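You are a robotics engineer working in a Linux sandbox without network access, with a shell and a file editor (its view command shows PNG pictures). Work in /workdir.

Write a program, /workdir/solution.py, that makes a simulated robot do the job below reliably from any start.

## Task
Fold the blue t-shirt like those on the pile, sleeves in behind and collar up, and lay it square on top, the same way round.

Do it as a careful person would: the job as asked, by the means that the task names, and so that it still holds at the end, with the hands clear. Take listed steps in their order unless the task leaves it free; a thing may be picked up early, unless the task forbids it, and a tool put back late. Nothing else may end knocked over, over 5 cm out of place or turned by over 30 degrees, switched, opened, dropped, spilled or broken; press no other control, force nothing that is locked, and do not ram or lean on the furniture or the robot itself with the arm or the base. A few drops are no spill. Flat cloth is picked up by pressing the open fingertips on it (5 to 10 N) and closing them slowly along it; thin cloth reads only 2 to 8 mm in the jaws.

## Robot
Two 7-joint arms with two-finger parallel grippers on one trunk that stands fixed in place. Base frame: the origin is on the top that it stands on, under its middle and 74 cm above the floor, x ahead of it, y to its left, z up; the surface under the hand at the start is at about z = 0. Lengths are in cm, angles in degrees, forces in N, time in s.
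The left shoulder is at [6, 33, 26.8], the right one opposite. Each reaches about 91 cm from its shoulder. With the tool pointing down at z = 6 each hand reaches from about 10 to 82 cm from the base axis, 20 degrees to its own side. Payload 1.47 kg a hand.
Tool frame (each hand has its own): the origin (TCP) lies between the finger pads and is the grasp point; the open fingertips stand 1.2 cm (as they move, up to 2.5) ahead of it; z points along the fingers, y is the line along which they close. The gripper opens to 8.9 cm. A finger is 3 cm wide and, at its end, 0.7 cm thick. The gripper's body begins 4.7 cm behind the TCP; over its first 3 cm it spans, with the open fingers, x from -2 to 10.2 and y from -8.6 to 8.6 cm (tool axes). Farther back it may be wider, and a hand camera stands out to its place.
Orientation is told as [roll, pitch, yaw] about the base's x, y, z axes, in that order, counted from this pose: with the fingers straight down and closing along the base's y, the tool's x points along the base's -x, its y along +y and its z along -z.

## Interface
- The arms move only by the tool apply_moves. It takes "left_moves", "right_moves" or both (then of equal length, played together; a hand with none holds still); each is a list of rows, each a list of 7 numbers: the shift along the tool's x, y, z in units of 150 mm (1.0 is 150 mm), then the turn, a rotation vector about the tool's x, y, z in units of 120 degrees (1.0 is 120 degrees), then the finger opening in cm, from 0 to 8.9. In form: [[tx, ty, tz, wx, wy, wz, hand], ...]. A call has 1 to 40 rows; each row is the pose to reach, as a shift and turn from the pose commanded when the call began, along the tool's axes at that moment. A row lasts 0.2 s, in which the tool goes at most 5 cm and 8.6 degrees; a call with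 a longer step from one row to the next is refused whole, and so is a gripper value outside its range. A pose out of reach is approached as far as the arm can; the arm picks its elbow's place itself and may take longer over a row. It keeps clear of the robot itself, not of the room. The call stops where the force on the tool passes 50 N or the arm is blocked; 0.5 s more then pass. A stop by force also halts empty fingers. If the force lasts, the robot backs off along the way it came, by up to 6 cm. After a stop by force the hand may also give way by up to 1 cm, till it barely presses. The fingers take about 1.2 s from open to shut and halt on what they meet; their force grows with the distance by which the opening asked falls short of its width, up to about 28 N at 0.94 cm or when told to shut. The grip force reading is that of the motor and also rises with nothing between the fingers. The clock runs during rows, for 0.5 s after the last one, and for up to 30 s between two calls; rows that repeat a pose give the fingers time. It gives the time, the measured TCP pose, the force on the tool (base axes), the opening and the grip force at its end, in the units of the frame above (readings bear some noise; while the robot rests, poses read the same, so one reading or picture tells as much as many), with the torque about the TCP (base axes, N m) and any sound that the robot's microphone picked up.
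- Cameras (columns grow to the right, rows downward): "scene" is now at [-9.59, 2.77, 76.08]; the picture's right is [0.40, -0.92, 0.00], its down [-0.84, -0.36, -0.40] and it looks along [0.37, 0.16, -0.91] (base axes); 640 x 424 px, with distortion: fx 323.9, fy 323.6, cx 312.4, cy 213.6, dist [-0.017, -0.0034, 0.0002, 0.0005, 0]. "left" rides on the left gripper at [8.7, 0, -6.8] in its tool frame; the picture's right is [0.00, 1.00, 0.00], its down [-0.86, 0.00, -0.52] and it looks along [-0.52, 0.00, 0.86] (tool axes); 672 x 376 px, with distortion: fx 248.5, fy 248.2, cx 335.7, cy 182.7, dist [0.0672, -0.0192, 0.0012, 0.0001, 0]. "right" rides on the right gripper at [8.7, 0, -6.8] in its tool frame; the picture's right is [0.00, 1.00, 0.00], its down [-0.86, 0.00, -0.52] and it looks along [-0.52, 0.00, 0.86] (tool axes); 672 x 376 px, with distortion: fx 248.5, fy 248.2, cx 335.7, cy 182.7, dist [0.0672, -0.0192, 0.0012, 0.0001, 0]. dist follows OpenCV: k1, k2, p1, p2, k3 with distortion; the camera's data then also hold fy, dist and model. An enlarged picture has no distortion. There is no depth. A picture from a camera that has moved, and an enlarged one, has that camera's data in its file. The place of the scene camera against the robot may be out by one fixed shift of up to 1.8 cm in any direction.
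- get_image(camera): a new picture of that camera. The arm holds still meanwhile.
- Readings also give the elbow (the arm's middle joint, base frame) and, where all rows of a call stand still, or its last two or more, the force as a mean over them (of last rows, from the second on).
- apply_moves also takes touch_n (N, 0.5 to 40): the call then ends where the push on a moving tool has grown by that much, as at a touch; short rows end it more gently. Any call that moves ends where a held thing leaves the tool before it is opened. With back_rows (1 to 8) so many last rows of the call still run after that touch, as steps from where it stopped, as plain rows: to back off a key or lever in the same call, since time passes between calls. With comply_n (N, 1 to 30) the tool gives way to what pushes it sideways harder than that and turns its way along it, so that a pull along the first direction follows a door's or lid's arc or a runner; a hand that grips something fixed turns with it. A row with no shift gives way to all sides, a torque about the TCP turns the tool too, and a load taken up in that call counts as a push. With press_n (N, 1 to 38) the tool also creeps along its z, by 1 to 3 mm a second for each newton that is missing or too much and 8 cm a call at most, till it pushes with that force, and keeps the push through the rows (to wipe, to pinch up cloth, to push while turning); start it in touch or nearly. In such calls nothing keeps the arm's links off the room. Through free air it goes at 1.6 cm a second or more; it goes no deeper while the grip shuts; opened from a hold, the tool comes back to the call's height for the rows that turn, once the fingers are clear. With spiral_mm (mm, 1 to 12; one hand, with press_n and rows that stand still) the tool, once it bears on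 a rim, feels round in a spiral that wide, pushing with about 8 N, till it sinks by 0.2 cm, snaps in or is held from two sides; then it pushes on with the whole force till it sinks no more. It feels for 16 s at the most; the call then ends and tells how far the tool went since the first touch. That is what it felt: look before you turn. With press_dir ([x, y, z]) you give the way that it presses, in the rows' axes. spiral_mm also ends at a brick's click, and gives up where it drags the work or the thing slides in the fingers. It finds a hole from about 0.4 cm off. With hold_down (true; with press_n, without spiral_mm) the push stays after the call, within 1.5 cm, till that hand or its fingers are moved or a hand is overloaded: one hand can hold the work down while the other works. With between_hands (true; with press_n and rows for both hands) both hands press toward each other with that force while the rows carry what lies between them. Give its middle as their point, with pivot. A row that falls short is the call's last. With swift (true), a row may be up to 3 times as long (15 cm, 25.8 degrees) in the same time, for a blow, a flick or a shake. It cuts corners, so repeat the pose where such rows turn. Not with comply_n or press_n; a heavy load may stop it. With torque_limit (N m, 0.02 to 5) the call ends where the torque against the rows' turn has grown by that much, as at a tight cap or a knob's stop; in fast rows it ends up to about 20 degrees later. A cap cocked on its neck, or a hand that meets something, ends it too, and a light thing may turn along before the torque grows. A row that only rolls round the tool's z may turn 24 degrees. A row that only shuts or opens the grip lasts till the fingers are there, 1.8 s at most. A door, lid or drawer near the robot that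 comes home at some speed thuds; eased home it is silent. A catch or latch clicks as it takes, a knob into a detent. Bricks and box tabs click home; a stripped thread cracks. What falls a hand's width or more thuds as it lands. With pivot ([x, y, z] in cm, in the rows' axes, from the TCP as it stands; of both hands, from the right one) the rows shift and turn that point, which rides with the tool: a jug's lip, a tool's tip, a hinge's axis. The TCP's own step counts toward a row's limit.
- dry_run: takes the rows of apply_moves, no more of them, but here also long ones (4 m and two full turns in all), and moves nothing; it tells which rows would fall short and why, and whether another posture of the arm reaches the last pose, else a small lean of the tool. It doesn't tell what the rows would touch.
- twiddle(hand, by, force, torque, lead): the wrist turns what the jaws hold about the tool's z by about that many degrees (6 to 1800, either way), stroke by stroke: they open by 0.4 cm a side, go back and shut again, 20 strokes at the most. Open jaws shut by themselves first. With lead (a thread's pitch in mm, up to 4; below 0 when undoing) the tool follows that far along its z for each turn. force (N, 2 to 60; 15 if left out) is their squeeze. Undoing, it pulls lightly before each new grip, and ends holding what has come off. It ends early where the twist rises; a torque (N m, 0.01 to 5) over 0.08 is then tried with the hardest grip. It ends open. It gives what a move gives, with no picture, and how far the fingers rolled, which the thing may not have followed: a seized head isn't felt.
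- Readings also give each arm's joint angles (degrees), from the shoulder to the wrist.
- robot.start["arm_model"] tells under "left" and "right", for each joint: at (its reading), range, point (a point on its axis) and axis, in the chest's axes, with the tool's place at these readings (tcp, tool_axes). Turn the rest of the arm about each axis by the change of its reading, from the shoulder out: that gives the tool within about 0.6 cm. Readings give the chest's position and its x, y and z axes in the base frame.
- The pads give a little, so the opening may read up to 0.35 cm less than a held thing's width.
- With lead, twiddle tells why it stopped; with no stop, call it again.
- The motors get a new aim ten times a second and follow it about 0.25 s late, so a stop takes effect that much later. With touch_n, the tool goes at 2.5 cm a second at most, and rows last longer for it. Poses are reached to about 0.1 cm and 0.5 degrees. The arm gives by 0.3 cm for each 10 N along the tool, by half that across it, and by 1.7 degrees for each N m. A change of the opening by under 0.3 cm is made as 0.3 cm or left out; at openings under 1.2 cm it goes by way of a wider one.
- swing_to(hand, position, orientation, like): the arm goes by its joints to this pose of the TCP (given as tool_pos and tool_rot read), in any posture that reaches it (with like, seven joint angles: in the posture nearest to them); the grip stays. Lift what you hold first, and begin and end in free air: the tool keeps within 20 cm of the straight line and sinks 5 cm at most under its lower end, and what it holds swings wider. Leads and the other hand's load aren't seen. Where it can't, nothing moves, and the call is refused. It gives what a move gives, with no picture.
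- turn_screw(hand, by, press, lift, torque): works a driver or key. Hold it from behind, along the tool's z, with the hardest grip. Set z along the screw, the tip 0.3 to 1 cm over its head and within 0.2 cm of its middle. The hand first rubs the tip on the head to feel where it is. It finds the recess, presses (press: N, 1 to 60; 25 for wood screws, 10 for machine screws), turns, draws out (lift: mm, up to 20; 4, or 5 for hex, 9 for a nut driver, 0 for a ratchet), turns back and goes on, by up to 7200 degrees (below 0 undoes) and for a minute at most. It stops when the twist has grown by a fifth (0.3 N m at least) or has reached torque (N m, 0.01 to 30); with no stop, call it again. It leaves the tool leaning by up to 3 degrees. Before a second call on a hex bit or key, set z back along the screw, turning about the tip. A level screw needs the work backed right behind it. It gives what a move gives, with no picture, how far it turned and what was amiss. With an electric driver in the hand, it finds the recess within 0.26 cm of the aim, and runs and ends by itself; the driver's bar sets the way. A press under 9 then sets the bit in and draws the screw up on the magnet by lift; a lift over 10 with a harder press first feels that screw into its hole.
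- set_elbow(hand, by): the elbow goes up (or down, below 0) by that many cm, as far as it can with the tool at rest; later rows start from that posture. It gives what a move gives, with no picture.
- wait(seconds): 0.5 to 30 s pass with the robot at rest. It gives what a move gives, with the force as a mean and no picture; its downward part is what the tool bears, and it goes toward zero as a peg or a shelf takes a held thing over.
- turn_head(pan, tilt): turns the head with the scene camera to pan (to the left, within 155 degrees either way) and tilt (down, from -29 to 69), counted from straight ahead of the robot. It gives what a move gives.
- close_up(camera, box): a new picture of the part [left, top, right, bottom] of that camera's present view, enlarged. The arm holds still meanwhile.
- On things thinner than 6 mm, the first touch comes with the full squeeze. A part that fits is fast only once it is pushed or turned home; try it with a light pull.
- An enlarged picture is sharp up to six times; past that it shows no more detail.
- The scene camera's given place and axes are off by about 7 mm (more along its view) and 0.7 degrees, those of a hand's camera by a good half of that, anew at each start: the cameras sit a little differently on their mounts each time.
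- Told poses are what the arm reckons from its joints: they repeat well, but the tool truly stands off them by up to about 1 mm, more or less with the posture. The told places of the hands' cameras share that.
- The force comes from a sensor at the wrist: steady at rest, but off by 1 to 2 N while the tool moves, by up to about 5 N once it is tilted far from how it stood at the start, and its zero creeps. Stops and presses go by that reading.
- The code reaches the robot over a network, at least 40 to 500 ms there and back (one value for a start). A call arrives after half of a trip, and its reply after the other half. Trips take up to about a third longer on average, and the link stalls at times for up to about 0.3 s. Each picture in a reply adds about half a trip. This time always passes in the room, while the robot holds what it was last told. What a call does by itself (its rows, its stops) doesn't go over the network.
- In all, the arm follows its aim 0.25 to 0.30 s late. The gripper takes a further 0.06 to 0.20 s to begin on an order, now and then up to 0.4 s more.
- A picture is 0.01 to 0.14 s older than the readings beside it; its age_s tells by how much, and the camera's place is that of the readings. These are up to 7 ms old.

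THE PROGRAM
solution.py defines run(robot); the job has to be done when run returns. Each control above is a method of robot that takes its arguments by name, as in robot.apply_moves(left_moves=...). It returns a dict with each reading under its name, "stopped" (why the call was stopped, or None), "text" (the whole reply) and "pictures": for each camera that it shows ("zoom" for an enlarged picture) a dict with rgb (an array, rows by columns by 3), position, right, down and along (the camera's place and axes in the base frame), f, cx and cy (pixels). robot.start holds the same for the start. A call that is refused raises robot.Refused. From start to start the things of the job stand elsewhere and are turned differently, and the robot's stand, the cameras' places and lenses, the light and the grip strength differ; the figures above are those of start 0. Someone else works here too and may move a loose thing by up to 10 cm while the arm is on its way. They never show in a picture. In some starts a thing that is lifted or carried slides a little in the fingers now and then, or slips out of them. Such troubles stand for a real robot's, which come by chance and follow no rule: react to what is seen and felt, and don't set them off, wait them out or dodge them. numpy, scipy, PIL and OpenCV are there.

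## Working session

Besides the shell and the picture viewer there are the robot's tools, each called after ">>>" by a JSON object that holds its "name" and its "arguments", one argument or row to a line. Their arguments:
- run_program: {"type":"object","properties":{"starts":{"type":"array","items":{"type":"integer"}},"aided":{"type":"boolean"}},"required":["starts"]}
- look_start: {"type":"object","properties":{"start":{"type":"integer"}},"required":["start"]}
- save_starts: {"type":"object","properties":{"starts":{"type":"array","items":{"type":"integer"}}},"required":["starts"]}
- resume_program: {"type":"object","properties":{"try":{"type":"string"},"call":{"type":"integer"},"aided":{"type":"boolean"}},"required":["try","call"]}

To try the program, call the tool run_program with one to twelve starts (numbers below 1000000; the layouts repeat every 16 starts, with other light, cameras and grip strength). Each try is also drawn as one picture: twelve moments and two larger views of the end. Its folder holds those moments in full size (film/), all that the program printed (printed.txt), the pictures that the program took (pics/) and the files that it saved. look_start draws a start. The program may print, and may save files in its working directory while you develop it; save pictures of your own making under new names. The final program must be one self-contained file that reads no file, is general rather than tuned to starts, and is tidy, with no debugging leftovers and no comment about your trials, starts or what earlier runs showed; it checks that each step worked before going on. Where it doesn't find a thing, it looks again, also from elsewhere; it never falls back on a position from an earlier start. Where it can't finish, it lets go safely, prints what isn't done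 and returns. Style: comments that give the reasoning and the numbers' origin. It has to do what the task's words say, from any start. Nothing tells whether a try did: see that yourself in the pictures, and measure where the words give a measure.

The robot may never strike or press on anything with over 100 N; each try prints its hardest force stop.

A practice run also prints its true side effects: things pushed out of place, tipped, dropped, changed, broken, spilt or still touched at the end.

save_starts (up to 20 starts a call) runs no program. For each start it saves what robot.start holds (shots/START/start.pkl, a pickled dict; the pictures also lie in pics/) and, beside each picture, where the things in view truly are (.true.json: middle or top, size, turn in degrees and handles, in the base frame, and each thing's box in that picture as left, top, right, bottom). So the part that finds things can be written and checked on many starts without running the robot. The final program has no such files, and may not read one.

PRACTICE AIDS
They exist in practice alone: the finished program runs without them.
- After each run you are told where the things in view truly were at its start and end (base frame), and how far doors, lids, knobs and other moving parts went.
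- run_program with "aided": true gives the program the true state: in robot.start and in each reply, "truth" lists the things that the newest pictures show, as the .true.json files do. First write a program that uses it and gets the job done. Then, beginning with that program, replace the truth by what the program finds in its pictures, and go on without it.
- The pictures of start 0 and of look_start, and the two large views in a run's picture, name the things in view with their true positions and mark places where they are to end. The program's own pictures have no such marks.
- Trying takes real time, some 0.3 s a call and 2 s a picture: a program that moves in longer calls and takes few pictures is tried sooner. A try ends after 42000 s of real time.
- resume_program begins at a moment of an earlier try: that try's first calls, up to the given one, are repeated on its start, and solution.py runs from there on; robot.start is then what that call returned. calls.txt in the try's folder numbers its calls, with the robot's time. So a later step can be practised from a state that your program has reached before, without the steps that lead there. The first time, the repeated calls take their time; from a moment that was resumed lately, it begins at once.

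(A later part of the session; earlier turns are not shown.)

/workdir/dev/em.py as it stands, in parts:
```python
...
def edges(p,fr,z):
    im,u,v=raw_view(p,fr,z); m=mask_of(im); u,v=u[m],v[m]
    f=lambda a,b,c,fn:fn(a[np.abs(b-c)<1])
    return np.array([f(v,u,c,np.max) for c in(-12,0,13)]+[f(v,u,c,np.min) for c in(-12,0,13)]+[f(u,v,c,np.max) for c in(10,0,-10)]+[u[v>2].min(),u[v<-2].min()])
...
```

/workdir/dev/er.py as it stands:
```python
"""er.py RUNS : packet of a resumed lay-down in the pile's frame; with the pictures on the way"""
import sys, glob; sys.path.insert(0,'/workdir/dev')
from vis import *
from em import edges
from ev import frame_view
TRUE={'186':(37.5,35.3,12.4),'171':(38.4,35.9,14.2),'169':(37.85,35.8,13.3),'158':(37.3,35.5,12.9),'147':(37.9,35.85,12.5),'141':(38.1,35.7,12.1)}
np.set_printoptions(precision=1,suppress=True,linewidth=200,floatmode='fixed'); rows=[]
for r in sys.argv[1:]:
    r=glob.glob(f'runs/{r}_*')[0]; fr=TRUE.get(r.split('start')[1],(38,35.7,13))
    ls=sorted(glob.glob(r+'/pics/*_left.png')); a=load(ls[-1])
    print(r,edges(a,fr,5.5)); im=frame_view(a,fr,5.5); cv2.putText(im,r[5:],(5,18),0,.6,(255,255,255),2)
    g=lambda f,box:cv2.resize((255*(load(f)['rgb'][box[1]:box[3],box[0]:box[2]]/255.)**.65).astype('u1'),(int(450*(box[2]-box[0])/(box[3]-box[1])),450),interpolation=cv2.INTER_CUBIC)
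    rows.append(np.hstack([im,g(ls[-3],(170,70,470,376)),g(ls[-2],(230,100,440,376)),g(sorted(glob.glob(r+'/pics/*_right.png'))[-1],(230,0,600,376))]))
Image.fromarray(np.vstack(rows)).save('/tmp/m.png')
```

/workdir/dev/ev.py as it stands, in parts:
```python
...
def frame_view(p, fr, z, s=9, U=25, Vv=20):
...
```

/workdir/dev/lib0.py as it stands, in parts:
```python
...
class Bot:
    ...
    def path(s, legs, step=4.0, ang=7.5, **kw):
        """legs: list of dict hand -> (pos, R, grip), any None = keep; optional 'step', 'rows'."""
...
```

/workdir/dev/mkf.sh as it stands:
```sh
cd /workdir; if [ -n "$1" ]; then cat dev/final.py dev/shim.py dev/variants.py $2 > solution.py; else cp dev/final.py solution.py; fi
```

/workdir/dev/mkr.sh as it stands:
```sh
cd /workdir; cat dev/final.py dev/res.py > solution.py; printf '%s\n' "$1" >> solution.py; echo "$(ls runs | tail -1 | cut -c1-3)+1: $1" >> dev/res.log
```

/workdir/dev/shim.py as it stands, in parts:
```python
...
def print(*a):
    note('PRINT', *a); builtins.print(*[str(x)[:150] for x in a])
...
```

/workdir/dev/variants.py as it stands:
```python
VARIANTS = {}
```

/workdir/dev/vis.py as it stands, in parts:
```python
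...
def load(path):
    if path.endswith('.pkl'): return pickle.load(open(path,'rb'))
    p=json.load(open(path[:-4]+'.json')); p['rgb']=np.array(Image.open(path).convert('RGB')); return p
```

```bash
cd /workdir && sed -n 500,980p dev/final.py; cat dev/res.py
```

```text
                    return
        raise Trouble('the pile was not found')

    def sight(self, near, side):
        """The pile's frame by its outline, up to 15 cm and 25 degrees from `near`; or None."""
        for patch in self.look(near, side)[0][:1]:
            frame, miss = fit_outline(patch, self.outline, (0, 0), near[2] + np.arange(-25, 26, 5),
                                      near[:2] + shifts(15, 1.5))
            if miss < 0.5:
                return frame
        return None

    def track(self, near):
        """Finds the pile again after a push, if need be from further places."""
        for shift, side in (((0, 0, 0), 1), ((0, 0, 0), -1), ((0, 10, 0), 1), ((0, -10, 0), 1)):
            frame = self.sight(near + shift, side)
            if frame is not None:
                self.frame = frame
                return
        raise Trouble('the pile was not found again')

    def pinpoint(self):
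        """With the hand turned round, the error of the camera's mounting points the other way,
        so the mean of the two sightings is free of it."""
        other = self.sight(self.frame, -1)
        if other is not None:
            self.frame = (self.frame + other) / 2 if np.linalg.norm((other - self.frame)[:2]) < 3 else other

    def push(self, goal):
        """Slides the pile to a frame with the open fingers against one side, low enough to meet
        the bottom shirt. The fingers push on the line through its middle; a lever of 160 cm2 times
        the turn per cm (the pile's spread about its middle, squared) steers it on the way."""
        arms, start = self.arms, self.frame
        way = local(goal[:2], (*start[:2], (start[2] + goal[2]) / 2))
        axis = int(abs(way[1]) > abs(way[0]))
        inward = np.eye(2)[axis] * np.sign(way[axis])
        lever = np.clip(160 * np.radians(goal[2] - start[2]) / way[axis], -3, 3)
        spot = (-0.6, 0) - way / abs(way[axis]) * PILE_HALF[axis] + lever * np.array([1, -1])
        spot[axis] = -inward[axis] * (PILE_HALF[axis] + 1.5)        # 1.5 is half a finger's width

        def hand(frame, gap, z):
            point = place(spot - inward * gap, frame)
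            yaw = max(frame[2] + ACROSS - 90 * axis, bearing(point - SHOULDER['left']) + 14)    # the wrist's stop
            return (*point, z), yaw, place(inward * 2.0, (0, 0, frame[2]))

        def too_near(frame):
            """Upright fingers come no nearer than 26.7 to the arm's own foot."""
            return np.linalg.norm(hand(frame, 1, 0)[0][:2] - SHOULDER['left']) < 26.7

        path = [start + part * (goal - start) for part in np.linspace(0, 1, 5)]
        while axis == 0 and spot[1] < 9 and any(map(too_near, path)):
            spot[1] += 0.5
        arms.swing('left', *hand(start, 3.5, 17))
        arms.go({'left': (*pose('left', *hand(start, 3.5, 10)), OPEN)})
        if arms.move({'left': pose('left', *hand(start, 3.5, 1.9))}, touch_n=8.0):
            end = start         # the fingers came down on the pile: it is not where it was
        else:
            arms.move(*[{'left': pose('left', *hand(frame, 0, 1.9)), 'step': 2.0} for frame in path])
            end = goal
            arms.move({'left': (arms.at('left') - [*place(inward * 2.5, (0, 0, goal[2])), 0],)})
        arms.go({'left': pose('left', (*arms.at('left')[:2], 17), arms.yaw('left'))})
        self.track(end)

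    def at_hand(self):
        """Whether it lies where both arms can lay the shirt on it."""
        return self.frame is not None and bool(np.all(np.abs(self.frame - WORK - (0, 0.2, 2.5)) < (3, 2, 5.5)))

    @staticmethod
    def turning_place(frame):
        """Where to push it first, along its own length, so that one sideways push then gets it to
        WORK; None if it can go straight. The sideways push has to keep it 8.5 from the middle of
        the left arm's foot, and may slant by 18 degrees before the fingers slide off."""
        near_corner = polyline([(-20, 7), (-20, -8), (-17.5, -14.5), (0, -14.5)])

        def moved(ahead):
            return frame + np.r_[ahead * unit(frame[2]), 0]

        def cost(ahead):
            via = moved(ahead)
            course = bearing(WORK[:2] - via[:2]) + 90
            slant = max(abs(course - via[2]), abs(course - WORK[2]))
            room = min(np.linalg.norm(place(near_corner, via + part * (WORK - via)) - SHOULDER['left'], axis=1).min()
                       for part in np.linspace(0, 1, 20))
            extra_push = 20 + abs(via[0] - WORK[0] + 2) if ahead else 0
            return 10 * max(0, slant - 18) + 100 * max(0, 8.5 - room) + extra_push

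        best = min([0, *range(4, 27), *range(-4, -13, -1)], key=cost)
        return moved(best) if best else None

    def fetch(self):
        if self.home is None:
            self.find()
        else:
            self.track(self.frame)
        for _ in range(6):
            if self.at_hand():
                self.pinpoint()
                return
            self.away = True
            if self.frame[1] < WORK[1] + 9:     # beside the arm's foot it can only be pushed out again
                self.push(self.frame + (0, 18, 0))
            else:
                via = self.turning_place(self.frame)
                self.push(WORK if via is None else via)
        raise Trouble('the pile could not be brought within reach')

    def put_back(self):
        """Pushes it back the way it came, and on while it is more than 2.5 cm short."""
        if not self.away:
            return
        for stop in (self.turning_place(self.home), self.home):
            if stop is not None and not self.is_home() and np.linalg.norm((stop - self.frame)[:2]) > 2.5:
                self.push(stop)
        for _ in range(2):
            way = local(self.home[:2], self.frame)
            if max(-way[0], way[1]) < 2.5:
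                break
            self.push(np.r_[place(way * ((1, 0) if -way[0] > way[1] else (0, 1)), self.frame), self.home[2]])
        self.away = False

    def is_home(self):
        """Within the 5 cm and 30 degrees allowed, with room for the camera's error."""
        if self.frame is None:
            return True
        return np.linalg.norm((self.frame - self.home)[:2]) < 3.6 and abs(self.frame[2] - self.home[2]) < 15

    def inspect_packet(self):
        """Looks at the shirt just laid on the pile, and takes the new outline to follow the pile by.
        Gives what is amiss with it, or None."""
        self.rim_z = PILE_TOP + 1.5
        found, blue = self.look(self.frame)
        if not found:
            return 'it does not show on the pile'
        self.outline = local(rim_of(found[0])[::4], self.frame)
        overhang = (np.abs(self.outline) - PILE_HALF).max()
        if overhang > 2.0:      # the 1.5 allowed and the camera's error
            return f'it sticks out over the pile by {overhang:.1f} cm'
        ink = print_middle(found[0], blue, self.frame)
        if self.ink is not None and (ink is None or np.abs(ink - self.ink).max() > 3.0):
            return 'its print does not lie over that of the shirt below'
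        return None


# ------------------------------------------------------------------ the shirt

class Job:
    def __init__(self, robot):
        self.arms = Arms(robot)
        self.pile = Pile(self.arms)
        self.scene = []             # the blue patches in the head camera at the last survey
        self.shaken = False         # the shirt has been shaken out
        self.halved = False         # it was last laid down folded in half
        self.pile_fetched = False   # the last step saw to it that the pile is at hand
        self.laid = False           # the shirt has been laid on the pile
        self.repairs = set()        # those made so far; none gains by being made twice

    def scene_mask(self):
        return blue_in(self.arms.picture('scene'), 0.5)

    def survey(self):
        """Looks at the shirt with the hands' cameras; these are placed better than the head's. If
        it does not show, or its collar is missing, perhaps behind a finger, they look again from higher up."""
        arms, first = self.arms, None
        beside_pile = local(GRID, self.pile.frame)[..., 1] < -16.5 if self.pile.at_hand() else GRID[..., 1] < 43
        arms.park()
        self.scene = patches(self.scene_mask(), neck=1.0)
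        for shift in ((0, 0, 0), (-5, 0, 10), (5, 0, 10)):
            if any(shift):
                arms.travel({hand: (arms.perch(hand)[0] + shift, OUTWARD[hand]) for hand in HANDS})
            found = [patches(blue_in(arms.picture(hand), 0.7) & beside_pile) for hand in HANDS]
            if all(seen and seen[0].sum() > 600 * PX ** 2 for seen in found):   # even folded it covers 1000 cm2
                sighting = Sighting({hand: seen[0] for hand, seen in zip(HANDS, found)})
                if sighting.collar is not None or not self.shaken:
                    return sighting
                first = first or sighting
        if first is None:
            raise Trouble('the shirt was not found')
        return first

    def seen_from_head(self, point):
        """The patch at a point in the head camera's picture of the last survey."""
        if not self.scene:
            raise Trouble('the head camera does not see the shirt')
        return min(self.scene, key=lambda patch: np.linalg.norm(GRID[patch] - point, axis=1).min())

    def check_unmoved(self, point, name):
        if shift_of(self.seen_from_head(point), self.scene_mask()) > 2.1:
            raise Trouble(f'the {name} has been moved')

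    def check_grip(self):
        for hand in HANDS:
            if not self.arms.holds(hand):
                raise Trouble(f'the {hand} hand holds no cloth')

    def pinch(self, spots, yaws, opening, force):
        """Presses the open fingertips on the cloth and closes them along it. A hand leans only
        about the line along which it closes, so that both fingertips touch."""
        arms, above, touching = self.arms, {}, {}
        for hand in HANDS:
            lean, free = easy_lean(hand, (*spots[hand], 3.0)), unit(yaws[hand])
            gain = 1.2 if lean @ (spots[hand] - SHOULDER[hand]) > 0 else 0.7
            touching[hand] = pose(hand, (*spots[hand], 4.4), yaws[hand], free * np.clip(gain * lean @ free, -32, 32))
            above[hand] = (touching[hand][0] + (0, 0, 6), touching[hand][1], opening)
        arms.go(above)
        self.check_unmoved((spots['left'] + spots['right']) / 2, 'shirt')
        arms.go(touching)       # 2 cm over the table; the press creeps the rest of the way
        arms.move({'left': (), 'right': (), 'rows': 6}, press_n=force)
        arms.move({hand: (None, None, 0.0) for hand in HANDS}, press_n=force)
        self.check_grip()

    def pinch_again(self, hand, opening, shift=(0, 0)):
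        """Opens where it presses, which spreads the cloth again, and takes a firmer pinch there or
        close by. The other hand holds on."""
        arms = self.arms
        lifted = arms.at(hand) + (0, 0, 1.2)
        arms.go({hand: (None, None, opening)}, {hand: (lifted,)}, {hand: (lifted + (*shift, 0),)})
        arms.move({hand: (), 'rows': 6}, press_n=10.0)
        arms.move({hand: (None, None, 0.0)}, press_n=10.0)
        self.check_grip()

    def let_go(self, opening):
        """Opens only a little, so as not to spread the cloth, and draws out along the fingers."""
        arms = self.arms
        arms.go({hand: (None, None, opening) for hand in HANDS},
                {hand: (arms.at(hand) - 8.5 * arms.axes(hand)[:, 2],) for hand in HANDS})

    def shake_out(self, views):
        """Hangs the shirt from its two far corners and lays it down away from the robot. What
        hangs lowest, the shoulders, falls open and comes to lie flat on the near side."""
        arms = self.arms
        inner = {hand: GRID[shrunk(views[hand], 2.6)] for hand in HANDS}    # both fingertips have to land on cloth
        spots = {hand: inner[hand][np.argmax(inner[hand] @ unit(42 * SIDE[hand]))] for hand in HANDS}
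        half = np.linalg.norm(spots['left'] - spots['right']) / 2
        if half < 10:
            raise Trouble('the shirt lies too narrow for two hands')

        def both(x, z, **more):
            return {**{hand: pose(hand, (x, half * SIDE[hand], z), OUTWARD[hand]) for hand in HANDS}, **more}
        self.pinch(spots, OUTWARD, 5.0, 7.0)
        self.shaken, self.halved = True, False
        # Up till it is clear of the table, in toward the robot, a pause to settle, and out again.
        arms.go(both(46, 25), both(41, 52), both(29, 54, rows=4), both(29, 54, rows=3),
                both(54, 27), both(51, 5), smooth=6)
        self.check_grip()
        self.let_go(4.0)

    def pinch_shoulders(self, collar, u, v):
        self.pinch({hand: place((u, v * SIDE[hand]), collar) for hand in HANDS},
                   {hand: ACROSS + collar[2] for hand in HANDS}, 4.5, 7.0)
        self.halved = False

    def lay_chest(self, both, x):
        """Brings the pinched shoulders back toward the robot and down at x, with 2 cm of slack so
        as not to pull the fold along. The collar hangs on the near side of the pinches: fingers
        that point that way and go 0.5 too far lay it out flat, which gains another 0.5."""
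        leading = (-25, 0)
        self.arms.go(both(x + 15.5, 15), both(x - 1.0, 3.3, lean=leading),
                     both(x - 0.5, 1.3, lean=leading, rows=3), smooth=3)
        self.check_grip()
        self.halved = True
        self.let_go(4.0)

    def fold_half(self, collar):
        """Hangs the shirt from the shoulders, lays the lower half down away from the robot and
        brings the chest back over it."""
        arms = self.arms
        # The head camera will have to find the hem. The collar shows how far off it sees things.
        seen, miss = fit_outline(self.seen_from_head(place((8, 0), collar)), polyline(TOP_EDGE), (8, 0),
                                 [collar[2]], collar[:2] + shifts(4, 0.5))
        head_error = seen[:2] - collar[:2] if miss < 0.6 else np.zeros(2)
        grip_u, grip_v = 8.0, 20.0              # just inside the shoulder seams
        self.pinch_shoulders(collar, grip_u, grip_v)
        both = abreast(grip_v)
        # 59 cm hang from the pinches and sag by 4, so at 67 the hem swings free. It hangs 3 cm
        # beyond the leaning fingers and has to be still before it touches down.
        arms.go(both(38, 18, -2), both(43, 46, -7), both(40, 66), both(HANG_X, 67, step=2.5), smooth=6)
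        arms.call('wait', seconds=2.5)
        self.check_grip()
        # The hands are already going out when the hem touches, or it would tuck under. Going out
        # as fast as down then lays the cloth without dragging it, till half of it is down.
        arms.go(both(HANG_X, 66, step=2.0), both(HANG_X + 3, 61.5, step=2.5), both(56, 31, step=4.0), smooth=3)
        self.check_grip()
        lying = patches(self.scene_mask() & (GRID[..., 1] < SHIRT_Y + 25))
        if not lying:
            raise Trouble('the hem was not found')
        hem_x = strip(lying[0], (head_error[0], SHIRT_Y + head_error[1], 0), -FOLD).min()
        self.lay_chest(both, np.clip(hem_x - HEM_U, *NECK_X) + grip_u)

    def shake_half(self, shirt):
        """For a half fold with rumpled shoulders: hangs the shirt from its fold, so that they fall
        smooth, and lays it down collar first. It ends too far out, and move_half fetches it."""
        arms, grip_v = self.arms, 18.5          # the body is 45 wide
        box, size = box_around(shirt)
        points = local(GRID[shirt], box)
        body = points[points[:, 0] > size[0] / 2 - 6, 1]        # the sleeves end short of the fold
        lines = {hand: (body.min() + body.max()) / 2 + grip_v * SIDE[hand] for hand in HANDS}
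        self.pinch({hand: place((strip(shirt, box, v).max() - 3.0, v), box) for hand, v in lines.items()},
                   {hand: ACROSS + box[2] for hand in HANDS}, 4.5, 8.0)
        self.halved, both = False, abreast(grip_v)
        self.repairs.add('shake')
        arms.go(both(42, 15), both(31, 33), both(21, 39, step=2.5), smooth=5)      # 33 cm hang from the pinches
        arms.call('wait', seconds=2.0)
        self.check_grip()
        arms.go(both(21, 37, step=2.0), both(54, 7, step=3.5), both(60, 2.0, rows=3), smooth=3)     # 4 cm of drag
        self.check_grip()
        self.halved = True
        self.let_go(4.0)

    def move_half(self, collar):
        """For a half fold that is tucked or lies in the wrong place: lifts shoulders and hem
        together, and lays the shirt down fold first, with enough drag to pull it smooth."""
        grip_u, grip_v = 10.5, 17.0             # both fingertips land over the hem
        self.pinch_shoulders(collar, grip_u, grip_v)
        both = abreast(grip_v)
        self.arms.go(both(46, 16), both(56, 27, step=3.0), smooth=5)
        self.arms.call('wait', seconds=1.5)
        self.check_grip()
        self.lay_chest(both, np.mean(NECK_X) + grip_u)
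        self.repairs.add('smooth')

    def fold_sides(self, collar, lengths):
        """Pinches the half-folded shirt at both ends of its right fold line and lays it on the pile."""
        arms, length, longest = self.arms, lengths[0], max(lengths)
        # The near pinch has to catch the hem under the chest too, which is known to about 1 cm.
        # Much beyond u = 9 the collar would droop from it.
        hem_u = 2 * length - SHIRT_LENGTH
        near = max(np.clip(hem_u + 1.7, 7.8, 9.2), nearest_pinch(collar))
        grip_u = {'right': near, 'left': max(length - FAR_INSET, near + 21)}    # any closer and the wrists meet
        # The hands laid the shirt square, so a slight slant of its collar is mostly shear. A fold
        # line that followed it would leave a wrinkle across the chest.
        heading = collar[2] - np.clip(0.75 * collar[2], -1.5, 1.5)
        line = np.r_[place((near, -FOLD), collar) - near * unit(heading), heading]
        spots = {hand: place((grip_u[hand], 0), line) for hand in HANDS}
        arms.travel({'right': ((*spots['right'] + (2, -8), 16), ACROSS),
                     'left': ((*spots['left'] + (0, 8), 18), ACROSS)})
        self.pinch(spots, {hand: ACROSS + heading for hand in HANDS}, 5.0, 8.0)
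        # Four plies read about 0.65, two 0.3 to 0.5. With only the upper two in the jaws, the lower
        # half would fall away from the near pinch, or roll inward from the far one.
        for least in (0.5, 0.43):
            if arms.width('right') < least and grip_u['left'] - grip_u['right'] > 22:
                grip_u['right'] += 1.5
                self.pinch_again('right', 5.0, 1.5 * unit(heading))
        for least in (0.55, 0.5):
            if arms.width('left') < least:
                self.pinch_again('left', 6.5)
        self.check_unmoved(self.pile.frame[:2], 'pile')
        # Where each pinch belongs along the pile. The half fold swells by 0.6 once it is doubled.
        along = {hand: grip_u[hand] - longest / 2 - 0.3 + SIDE[hand] * TAUT / 2 for hand in HANDS}
        self.lay_on_pile(np.r_[place((longest / 2, 0), line), heading], along)

    def lay_on_pile(self, start, along):
        """Lifts the right fold line from the frame `start`, so that the right side and sleeve fall
        behind it. Going left over the pile lays the left side and sleeve down; coming back lays
        the chest over them and the right side under itself."""
        arms, pile = self.arms, self.pile.frame
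        # Tilting draws the left elbow back. If the pile lies near, less of it keeps the elbow off the wall.
        room = np.interp(place((along['left'], TURN_V), pile)[0], [42, 47], [0.6, 1])

        def both(frame, v, z, leans=(None, None), tilt=0.0, skew=0.0):
            """`leans` are the hands' leans to the left: only so does the right arm reach the pile.
            `tilt` is the part of TILT by which each is then turned about the line across the shirt."""
            across, leg = unit(frame[2] + 90), {}
            for hand, lean in zip(HANDS, leans):
                tips = np.r_[place((along[hand], v + skew * SIDE[hand] / 2), frame), z]
                axes = held(hand, tips, ACROSS + frame[2], None if lean is None else lean * across)[1]
                turn = -SIDE[hand] * TILT[hand] * tilt * room
                axes = Rotation.from_rotvec(turn * np.r_[across, 0], degrees=True).as_matrix() @ axes
                leg[hand] = (tips - TIP * axes[:, 2], axes)
            return leg

        def on_the_way(part, y):
            return start[0] + part * (pile[0] - start[0]), y, start[2] + part * (pile[2] - start[2])

        high = PILE_TOP + CARRY_HEIGHT
        arms.go(both(on_the_way(0.1, start[1] + 11), 0, 14), both(on_the_way(0.4, start[1] + 23), 0, 30, (None, 25)),
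                both(on_the_way(0.8, 10), 0, high, (None, 55)), both(pile, -9, high + 1, (0, 70), 0.85),
                both(pile, TOUCH_V, PILE_TOP + TOUCH_HEIGHT, (-10, 70), 1),
                both(pile, TURN_V, PILE_TOP + TURN_HEIGHT, (-10, 65), 1, SKEW), smooth=5)
        self.check_grip()
        # Down till the whole flap lies, then back with 2 cm of slack, so as not to drag it. The right
        # fold bulges 1.5 beyond the fingertips, and a little more where the sleeve is under it.
        arms.go(both(pile, TURN_V - 1, PILE_TOP + 26.5, (-10, 60), 1, SKEW),
                both(pile, 2.0, PILE_TOP + 13.5, (12, 48), 0.65, SKEW / 2),
                both(pile, -12.3, PILE_TOP + 1.7, (35, 35), 0.2, -0.5), smooth=3)
        self.laid = True
        self.let_go(3.0)
        arms.park(['left'])     # the left arm first: it is in the right one's way
        arms.park()

    def free_hands(self):
        """After a step that broke off: lays down what the hands hold, in the middle of the table
        and from no height, and lifts them."""
        arms = self.arms
        holding = [hand for hand in HANDS if arms.holds(hand)]
        if not self.laid and any(arms.at(hand)[2] > 12 for hand in holding):
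            def carry_to(goal, **options):
                way = goal - (arms.at('left') + arms.at('right')) / 2
                arms.move({hand: pose(hand, arms.at(hand) + way, arms.yaw(hand)) for hand in HANDS}, **options)

            carry_to((38, -5, max((arms.at('left')[2] + arms.at('right')[2]) / 2, 30)))
            carry_to((44, -5, 16))
            carry_to((44, -5, 7), touch_n=6.0)
        if holding:
            arms.move({hand: (None, None, 4.0) for hand in holding})
        for hand in HANDS:
            if arms.at(hand)[2] < 16:
                arms.move({hand: ((*arms.at(hand)[:2], 17),)})

    def next_step(self):
        """Looks, and does what is due."""
        just_fetched, self.pile_fetched = self.pile_fetched, False
        sighting = self.survey()
        # The crumpled shirt is shaken out even if its collar shows: the rest may be tucked under.
        collar = sighting.collar if self.shaken else None
        shirt = sighting.views['right']     # the half-folded shirt lies on this camera's side
        if self.halved and has_half_size(shirt):
            if collar is None and 'shake' in self.repairs:      # once more would take it over the table's edge
                raise Trouble('the shoulders do not lie flat')
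            if collar is None:
                self.shake_half(shirt)
            elif not is_in_place(collar) or (sighting.is_tucked() and 'smooth' not in self.repairs):
                self.move_half(collar)
            elif not just_fetched:
                self.pile.fetch()
                self.pile_fetched = True
            else:
                self.fold_sides(collar, sighting.lengths())
        elif collar is not None:
            self.fold_half(collar)
        elif self.pile.away:        # shaking out needs the whole table
            self.pile.put_back()
        else:
            self.shake_out(sighting.views)

    def work(self):
        """Gives what is not done."""
        arms, undone = self.arms, []

        def attempt(step):
            try:
                step()
                return True
            except Trouble as trouble:
                print(f'Trouble: {trouble}.')
            try:
                self.free_hands()
            except Trouble as trouble:
                print(f'Trouble while letting go: {trouble}.')
            return False

        def get_ready():
            arms.call('turn_head', pan=0, tilt=52)      # the shirt's and the pile's places are both in view
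            for hand in HANDS[::-1]:
                arms.swing(hand, *arms.perch(hand))

        def inspect():
            fault = self.pile.inspect_packet()
            if fault:
                undone.append(f'the shirt is not folded neatly: {fault}')

        attempt(get_ready) or attempt(get_ready)
        for _ in range(8):          # four steps do the job; the rest are for second tries
            attempt(self.next_step)
            if self.laid:
                attempt(inspect) or attempt(inspect) or undone.append('the folded shirt could not be checked')
                break
        else:
            undone.append('the shirt is not folded and not on the pile')
        attempt(self.pile.put_back) or attempt(self.pile.put_back)
        if not self.pile.is_home():
            undone.append('the pile is not back in its place')
        attempt(arms.park)
        return undone


def run(robot):
    undone = Job(robot).work()
    print('Not done: ' + '; '.join(undone) + '.' if undone else 'The shirt lies folded on the pile.')


# ---- dev: resumed lay-down only
CASES = {
    115.7: ([36.571, -24.128, -0.943], {'left': 14.829, 'right': -11.676}, [37.754, 35.55, 12.905]),  # runs/042_start158 call 57
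    125.8: ([35.753, -24.345, -0.787], {'left': 15.058, 'right': -11.22}, [38.37, 35.951, 12.518]),  # runs/041_start147 call 55
    132.0: ([36.761, -24.68, -0.765], {'left': 14.781, 'right': -11.571}, [38.547, 35.786, 12.07]),  # runs/040_start141 call 55
    138.8: ([38.999, -25.153, -2.299], {'left': 15.54, 'right': -10.928}, [38.464, 35.79, 14.206]),  # runs/052_start171 call 65
    122.0: ([36.571, -23.993, -0.564], {'left': 15.228, 'right': -11.015}, [38.271, 35.881, 13.315]),  # runs/052_start169 call 55
}
THIN = 0.5
def run(robot):
    J = Job(robot); A = J.arms; A.jaw = {h: 0.0 for h in HANDS}
    start, along, J.pile.frame = CASES[min(CASES, key=lambda t: abs(t - robot.start['time']))]
    J.pile.frame = np.array(J.pile.frame); A.picture('left'); A.picture('right')
    for h in HANDS: print(h, A.width(h), A.at(h).round(1), A.state[h + '_wrist_force'], A.state[h + '_tool_rot'])
    if A.width('left') < THIN: J.pinch_again('left', 6.5); print('again', A.width('left')); A.picture('left')
    def look():
        for c in ('left', 'right', 'scene'): A.picture(c)
        for h in HANDS: print(h, A.width(h), A.state[h + '_wrist_force'], A.state[h + '_elbow'])
    J.check_grip = look
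    A.park = lambda hands=HANDS: hands == HANDS and A.travel({'right': A.perch('right')}) or hands != HANDS and A.travel({'left': A.perch('left')}, OPEN)
    J.lay_on_pile(np.array(start), along)
    J.pile.look(J.pile.frame)
```

```bash
cd /workdir && sh dev/mkr.sh 'X=1' && tail -3 solution.py
```

```text
    J.pile.look(J.pile.frame)

X=1
```

>>> {"name": "resume_program", "arguments": {
  "try": "042_start158",
  "call": 57
}}

```text
start 158: the program ran to its end; ended at 149 s after 16 calls; force stops 0; side effects: staff pile was pushed out of place; picture: runs/060_start158/film.png
truly, at the start (base frame, cm): blue t-shirt middle [31.8, 17.0, 0.8], its own corners (two of the hem, then the upper outer ends) [[48.0, -3.5, 1.6], [46.3, 32.5, 1.6], [17.7, 43.7, 0.3], [22.8, 3.0, 0.9]], the middle of its top edge [13.4, 12.4, 0.6], 55% lying open; folded blue t-shirt middle [27.2, 70.3, 2.9], turned 112.0 degrees; folded blue t-shirt middle [26.2, 70.0, 0.9], turned 109.0 degrees
truly, at the end (base frame, cm): blue t-shirt middle [39.9, 35.7, 5.1], its own corners (two of the hem, then the upper outer ends) [[33.3, 23.9, 5.6], [31.5, 35.6, 4.5], [35.4, 29.0, 4.0], [32.4, 37.1, 5.8]], the middle of its top edge [21.3, 32.5, 4.1], 30% lying open; folded blue t-shirt middle [37.5, 35.4, 2.9], turned 102.0 degrees; folded blue t-shirt middle [36.2, 35.0, 0.9], turned 100.0 degrees
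left 0.31 [ 51.7 -24.4   3. ] [0.0, 0.8, 8.2] [-0.1, 12.4, 179.2]
right 0.68 [ 25.8 -23.8   3. ] [-0.2, 0.0, 7.4] [-0.3, -9.5, 179.5]
again 0.71
left 0.68 [-0.6, -0.3, -0.4] [-1.49, 36.01, 55.41]
right 0.65 [-0.5, -0.2, -1.3] [13.9, -10.71, 44.91]
```

```bash
cd /workdir && rm -f /tmp/m.png; python3 dev/er.py 060; sh dev/mkf.sh; md5sum solution.py dev/final.py
```

```text
runs/060_start158 [ 14.2  13.9  13.8 -14.8 -14.4 -14.9  21.2  18.9  17.8 -17.6 -17.7]
b3524d634fa78c8f323626d5adfd2de6  solution.py
b3524d634fa78c8f323626d5adfd2de6  dev/final.py
```

View /tmp/m.png

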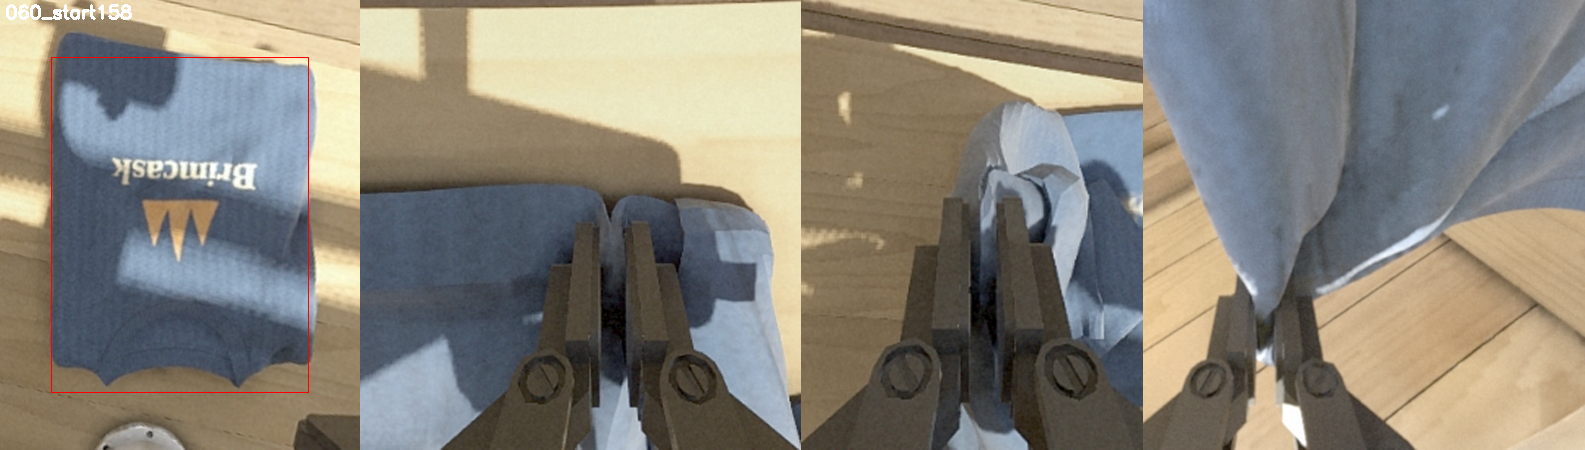

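```bash
cd /workdir && tail -20 dev/res.log; ls -d runs/*start158; rm -f /tmp/m.png; python3 dev/er.py $(ls -d runs/*start158 | sed 's/runs\///; s/_start158//' | grep -v 042 | tail -4); cat dev/eu.py
```

```text
032+1: LEAN0 = LEAN1 = LEAN2 = 20
033+1: SKEW0 = -3.0; SLANT = 8.0
034+1: SKEW0 = -1.0; SLANT = 9.0; DIP = 3.0
035+1: TURN_V = 17.0; TURN_HEIGHT = 31.0
042+1: # same path
043+1: X=1
044+1: X=2
046+1: TIPS=[0,0,0,25,30,30,30,20,6]
048+1: TIPS=[0,0,0,25,25,25,25,18,6]
052+1: TILT['right']=[0,0,10,25,30,30,30,20,4]
055+1: res2 TRUST=0.25
058+1: res2 DX=0.0
059+1: X=1
runs/042_start158
runs/043_start158
runs/044_start158
runs/049_start158
runs/060_start158
runs/043_start158 [ 14.1  13.1  13.3 -14.7 -14.6 -14.1  17.6  17.8  17.6 -18.5 -17.9]
"""eu.py RUN [starts]: unaided runs. Packet edges in the pile's frame, the frame taken from the bare pile's picture from the same camera pose.
/tmp/m.png = packets just laid; /tmp/e.png = after the pile was put back."""
import sys, glob; sys.path.insert(0,'/workdir/dev')
from vis import *
from em import edges
from ev import frame_view
ns={}; exec(open('/workdir/dev/final.py').read(),ns)
def box(p,z):
    blue=ns['blue_in'](p,z); c=np.array(p['position'][:2])
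    f=ns['patches'](blue&(ns['GRID'][...,1]>c[1]-36),neck=1.0); f.sort(key=lambda m:np.linalg.norm(ns['GRID'][m].mean(0)-c))
    return ns['box_around'](f[0])[0]
def centred(p,z):
    fr=box(p,z); fr[:2]-=0.45*ns['unit'](fr[2])
    for _ in range(2):
        b=edges(p,fr,z-0.3); dv=np.mean(b[:6]); du=(np.mean(b[6:9])-17.7+np.mean(b[9:])+17.4)/2
        fr[:2]=ns['place']((du,dv),fr)
    return fr,b
run=sys.argv[1]
ds=[f'runs/{run}_start{s}' for s in sys.argv[2:]] or sorted(glob.glob(f'runs/{run}_start*'),key=lambda d:int(d.split('start')[1]))
np.set_printoptions(precision=1,suppress=True,linewidth=200,floatmode='fixed'); A=[];E=[];Pk=[];B=[]
print('      left n/m/f | right n/m/f | far l/m/r | neck l/r')
for d in ds:
    n=d.split('start')[1]
    try:
        last=sorted(glob.glob(d+'/pics/*_scene.png'))[-1]
        ps=[(f,load(f)) for f in sorted(glob.glob(d+'/pics/*_left.png')) if '/000_' not in f]; ps=[(f,p) for f,p in ps if p['position'][2]>48]
        after=[p for f,p in ps if f>last]; pk=after[0]
        bare=[p for f,p in ps if f<last and np.dot(p['right'],pk['right'])>.9][-1]
        fr,b=centred(bare,3.5); e=edges(pk,fr,5.5); Pk.append(e); B.append(b)
        home=box(ps[0][1],3.5); end=box(after[-1],5.5); e2=edges(after[-1],end,5.5)
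        W=e[:3].mean()-e[3:6].mean(); L=e[6:9].mean()-e[9:].mean()
        W2=e2[:3].mean()-e2[3:6].mean(); L2=e2[6:9].mean()-e2[9:].mean()
        over=max(np.abs(e[:6]).max()-14.3,np.abs(e[6:]).max()-18.6); short=max(14.3-np.abs(e[:6]).min(),18.6-np.abs(e[6:]).min())
        print(n,e,'LxW %.1f x %.1f over %.1f short %.1f | end %.1f x %.1f'%(L,W,over,short,L2,W2))
        for lst,im in ((A,frame_view(pk,fr,5.5)),(E,frame_view(after[-1],end,5.5))):
            cv2.putText(im,n,(5,18),0,.6,(255,255,255),2); lst.append(im)
    except Exception as x: print(n,'no packet',repr(x))
print('mean',np.mean(Pk,0),'\nsd  ',np.std(Pk,0),'\nbare',np.mean(B,0))
for lst,name in ((A,'m'),(E,'e')):
    while len(lst)%4: lst.append(lst[0]*0)
    Image.fromarray(np.vstack([np.hstack(lst[i:i+4]) for i in range(0,len(lst),4)])).save(f'/tmp/{name}.png')Traceback (most recent call last):
  File "/workdir/dev/er.py", line 13, in <module>
    rows.append(np.hstack([im,g(ls[-3],(170,70,470,376)),g(ls[-2],(230,100,440,376)),g(sorted(glob.glob(r+'/pics/*_right.png'))[-1],(230,0,600,376))]))
                                ~~^^^^
IndexError: list index out of range
```

View /tmp/m.png

```text
The path /tmp/m.png does not exist. Please provide a valid path.
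```

```bash
cd /workdir && cat > /tmp/c.py <<'E'
import sys, glob; sys.path.insert(0,'/workdir/dev')
from vis import *
from em import edges
from ev import frame_view
np.set_printoptions(precision=1,suppress=True,linewidth=200,floatmode='fixed')
fr=(37.3,35.5,12.9); ims=[]
for r in ('043','044','049','060'):
    d=f'runs/{r}_start158'
    a=load(sorted(glob.glob(d+'/pics/*_left.png'))[-1]); print(r,edges(a,fr,5.5)); print(open(d+'/printed.txt').read())
    im=frame_view(a,fr,5.5); cv2.putText(im,r,(5,18),0,.6,(255,255,255),2); ims.append(im)
Image.fromarray(np.hstack(ims)).save('/tmp/m.png')
E
rm -f /tmp/m.png; python3 /tmp/c.py; python3 dev/eu.py 055 | cut -c1-150; cp /tmp/m.png /tmp/m055.png; python3 /tmp/c.py >/dev/null
```

```text
043 [ 14.1  13.1  13.3 -14.7 -14.6 -14.1  17.6  17.8  17.6 -18.5 -17.9]
widths 0.31 0.68

044 [ 14.9  14.3  13.6 -14.6 -14.7 -15.1  20.3  18.7  17.6 -17.5 -17.5]
widths 0.31 0.68 [ 51.7 -24.4   3. ] [0.0, 0.8, 8.2] [-0.1, 12.4, 179.2]
open [ 51.8 -24.6   2.8] [-2.2, 0.6, 7.5]
again 5.0 10.0 0.47 0.68 [ 52.  -24.6   3. ] [-0.2, 0.7, 9.5]
open [ 52.2 -24.8   2.5] [-2.5, 0.2, 6.3]
again 6.5 10.0 0.68 0.68 [ 52.4 -24.9   3. ] [-0.7, 0.2, 10.1]

049 [ 14.6  13.9  13.7 -14.8 -14.3 -14.8  20.2  18.5  17.6 -17.9 -17.8]
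widths 0.31 0.68 [ 51.7 -24.4   3. ] [0.0, 0.8, 8.2] [-0.1, 12.4, 179.2]
open [ 51.8 -24.6   2.6] [-1.6, 0.6, 6.0]
again 6.5 10.0 0.68 0.68 [ 52.  -24.6   3. ] [0.2, 1.2, 10.2]

060 [ 14.2  13.9  13.8 -14.8 -14.4 -14.9  21.2  18.9  17.8 -17.6 -17.7]
left 0.31 [ 51.7 -24.4   3. ] [0.0, 0.8, 8.2] [-0.1, 12.4, 179.2]
right 0.68 [ 25.8 -23.8   3. ] [-0.2, 0.0, 7.4] [-0.3, -9.5, 179.5]
again 0.71
left 0.68 [-0.6, -0.3, -0.4] [-1.49, 36.01, 55.41]
right 0.65 [-0.5, -0.2, -1.3] [13.9, -10.71, 44.91]

      left n/m/f | right n/m/f | far l/m/r | neck l/r
167 [ 13.9  13.7  13.2 -14.4 -13.9 -14.2  18.2  17.1  16.6 -18.3 -18.1] LxW 35.4 x 27.8 over 0.1 short 2.0 | end 35.2 x 27.7
171 [ 13.4  13.5  12.9 -13.9 -13.6 -14.1  17.4  17.4  17.6 -18.4 -18.1] LxW 35.7 x 27.1 over -0.2 short 1.4 | end 35.7 x 27.1
178 [ 13.8  13.8  13.3 -14.1 -13.8 -13.6  17.5  17.1  16.8 -17.9 -18.2] LxW 35.2 x 27.5 over -0.2 short 1.8 | end 35.3 x 27.6
179 [ 13.7  13.6  13.4 -14.2 -14.1 -13.9  19.3  17.9  16.9 -17.9 -17.4] LxW 35.7 x 27.6 over 0.7 short 1.7 | end 35.7 x 27.7
180 [ 13.5  13.8  13.6 -14.1 -14.2 -14.2  18.9  18.8  18.3 -17.6 -17.5] LxW 36.2 x 27.8 over 0.3 short 1.1 | end 36.3 x 27.8
181 [ 13.3  13.4  13.5 -13.9 -13.7 -13.5  18.7  17.8  17.5 -18.2 -17.6] LxW 35.9 x 27.1 over 0.1 short 1.1 | end 36.0 x 27.2
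182 [ 14.1  13.9  13.3 -14.9 -14.2 -14.5  20.4  19.6  18.1 -18.4 -18.2] LxW 37.6 x 28.3 over 1.8 short 1.0 | end 37.5 x 28.3
183 [ 14.5  14.3  13.3 -14.2 -13.7 -14.1  17.7  17.3  17.2 -18.4 -18.4] LxW 35.8 x 28.0 over 0.2 short 1.4 | end 35.6 x 27.8
184 [ 18.3  18.2  17.8 -10.1  -9.4  -9.9  18.6  18.1  17.9 -17.8 -17.4] LxW 35.8 x 27.9 over 4.0 short 4.9 | end 35.6 x 27.9
185 [ 14.5  14.6  14.4 -13.8 -13.6 -14.7  20.1  18.7  17.8 -18.1 -18.3] LxW 37.0 x 28.6 over 1.5 short 0.8 | end 37.0 x 28.6
186 [ 13.7  13.2  12.6 -14.2 -14.1 -14.6  16.9  17.1  16.9 -18.2 -18.4] LxW 35.3 x 27.4 over 0.3 short 1.7 | end 35.5 x 27.3
187 [ 14.2  13.9  13.7 -14.3 -13.7 -13.8  18.9  18.3  18.2 -18.5 -18.3] LxW 36.9 x 27.9 over 0.3 short 0.6 | end 36.8 x 28.0
mean [ 14.2  14.2  13.8 -13.8 -13.5 -13.8  18.6  17.9  17.5 -18.1 -18.0] 
sd   [1.3 1.3 1.3 1.2 1.3 1.2 1.0 0.8 0.6 0.3 0.4] 
bare [ 14.2  13.8  13.5 -14.3 -14.2 -14.0  17.7  17.8  17.3 -17.3 -17.3]
```

View /tmp/m.png

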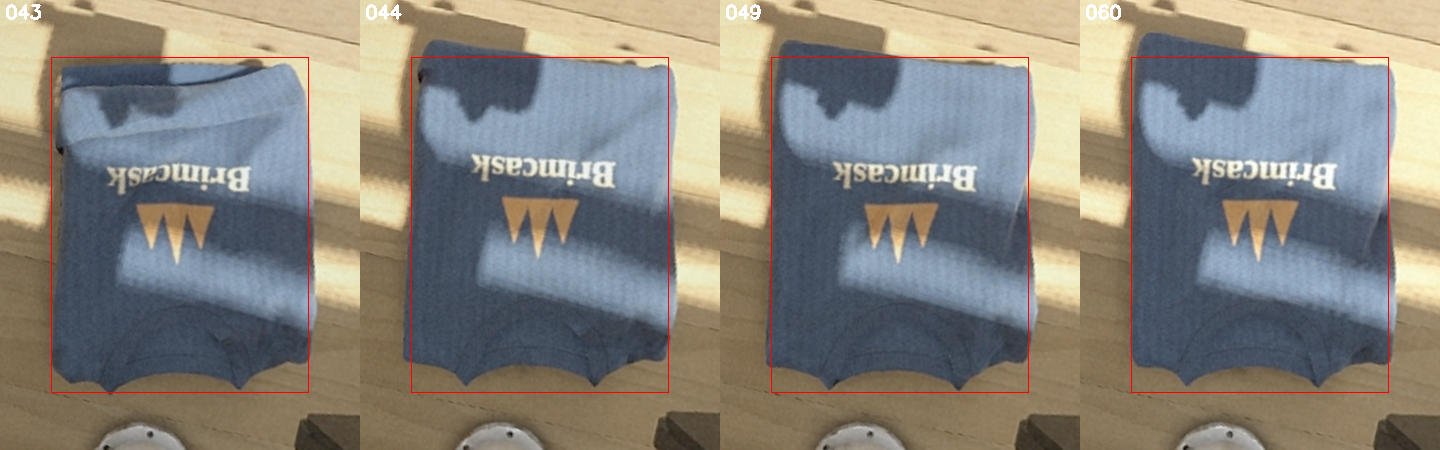

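```bash
cd /workdir && sh dev/mkr.sh 'X=2 # no lift' && sed -i 's/lifted = arms.at(hand) + (0, 0, 1.2)/lifted = arms.at(hand) + (0, 0, 0.0)/' solution.py && grep -n 'lifted = ' solution.py
```

```text
714:        lifted = arms.at(hand) + (0, 0, 0.0)
```

>>> {"name": "resume_program", "arguments": {
  "try": "042_start158",
  "call": 57
}}

```text
start 158: the program ran to its end; ended at 144 s after 16 calls; force stops 0; side effects: staff pile was pushed out of place; picture: runs/061_start158/film.png
truly, at the start (base frame, cm): blue t-shirt middle [31.8, 17.0, 0.8], its own corners (two of the hem, then the upper outer ends) [[48.0, -3.5, 1.6], [46.3, 32.5, 1.6], [17.7, 43.7, 0.3], [22.8, 3.0, 0.9]], the middle of its top edge [13.4, 12.4, 0.6], 55% lying open; folded blue t-shirt middle [27.2, 70.3, 2.9], turned 112.0 degrees; folded blue t-shirt middle [26.2, 70.0, 0.9], turned 109.0 degrees
truly, at the end (base frame, cm): blue t-shirt middle [39.7, 35.7, 5.1], its own corners (two of the hem, then the upper outer ends) [[32.8, 24.2, 5.7], [30.8, 35.7, 4.5], [34.7, 29.0, 4.1], [31.7, 37.3, 5.0]], the middle of its top edge [20.9, 32.4, 4.1], 30% lying open; folded blue t-shirt middle [37.5, 35.4, 2.9], turned 102.0 degrees; folded blue t-shirt middle [36.2, 35.0, 0.9], turned 100.0 degrees
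left 0.31 [ 51.7 -24.4   3. ] [0.0, 0.8, 8.2] [-0.1, 12.4, 179.2]
right 0.68 [ 25.8 -23.8   3. ] [-0.2, 0.0, 7.4] [-0.3, -9.5, 179.5]
again 0.68
left 0.65 [-0.3, -0.4, -0.8] [-0.91, 35.91, 55.6]
right 0.65 [-0.7, -0.6, -1.4] [13.9, -10.69, 44.8]
```

```bash
cd /workdir && sh dev/mkf.sh; sed -i "s/('043','044','049','060')/('044','049','060','061')/" /tmp/c.py; rm -f /tmp/m.png; python3 /tmp/c.py | grep '^0'
```

```text
044 [ 14.9  14.3  13.6 -14.6 -14.7 -15.1  20.3  18.7  17.6 -17.5 -17.5]
049 [ 14.6  13.9  13.7 -14.8 -14.3 -14.8  20.2  18.5  17.6 -17.9 -17.8]
060 [ 14.2  13.9  13.8 -14.8 -14.4 -14.9  21.2  18.9  17.8 -17.6 -17.7]
061 [ 13.6  13.8  13.8 -15.1 -14.3 -14.9  20.7  18.6  17.8 -17.9 -17.9]
```

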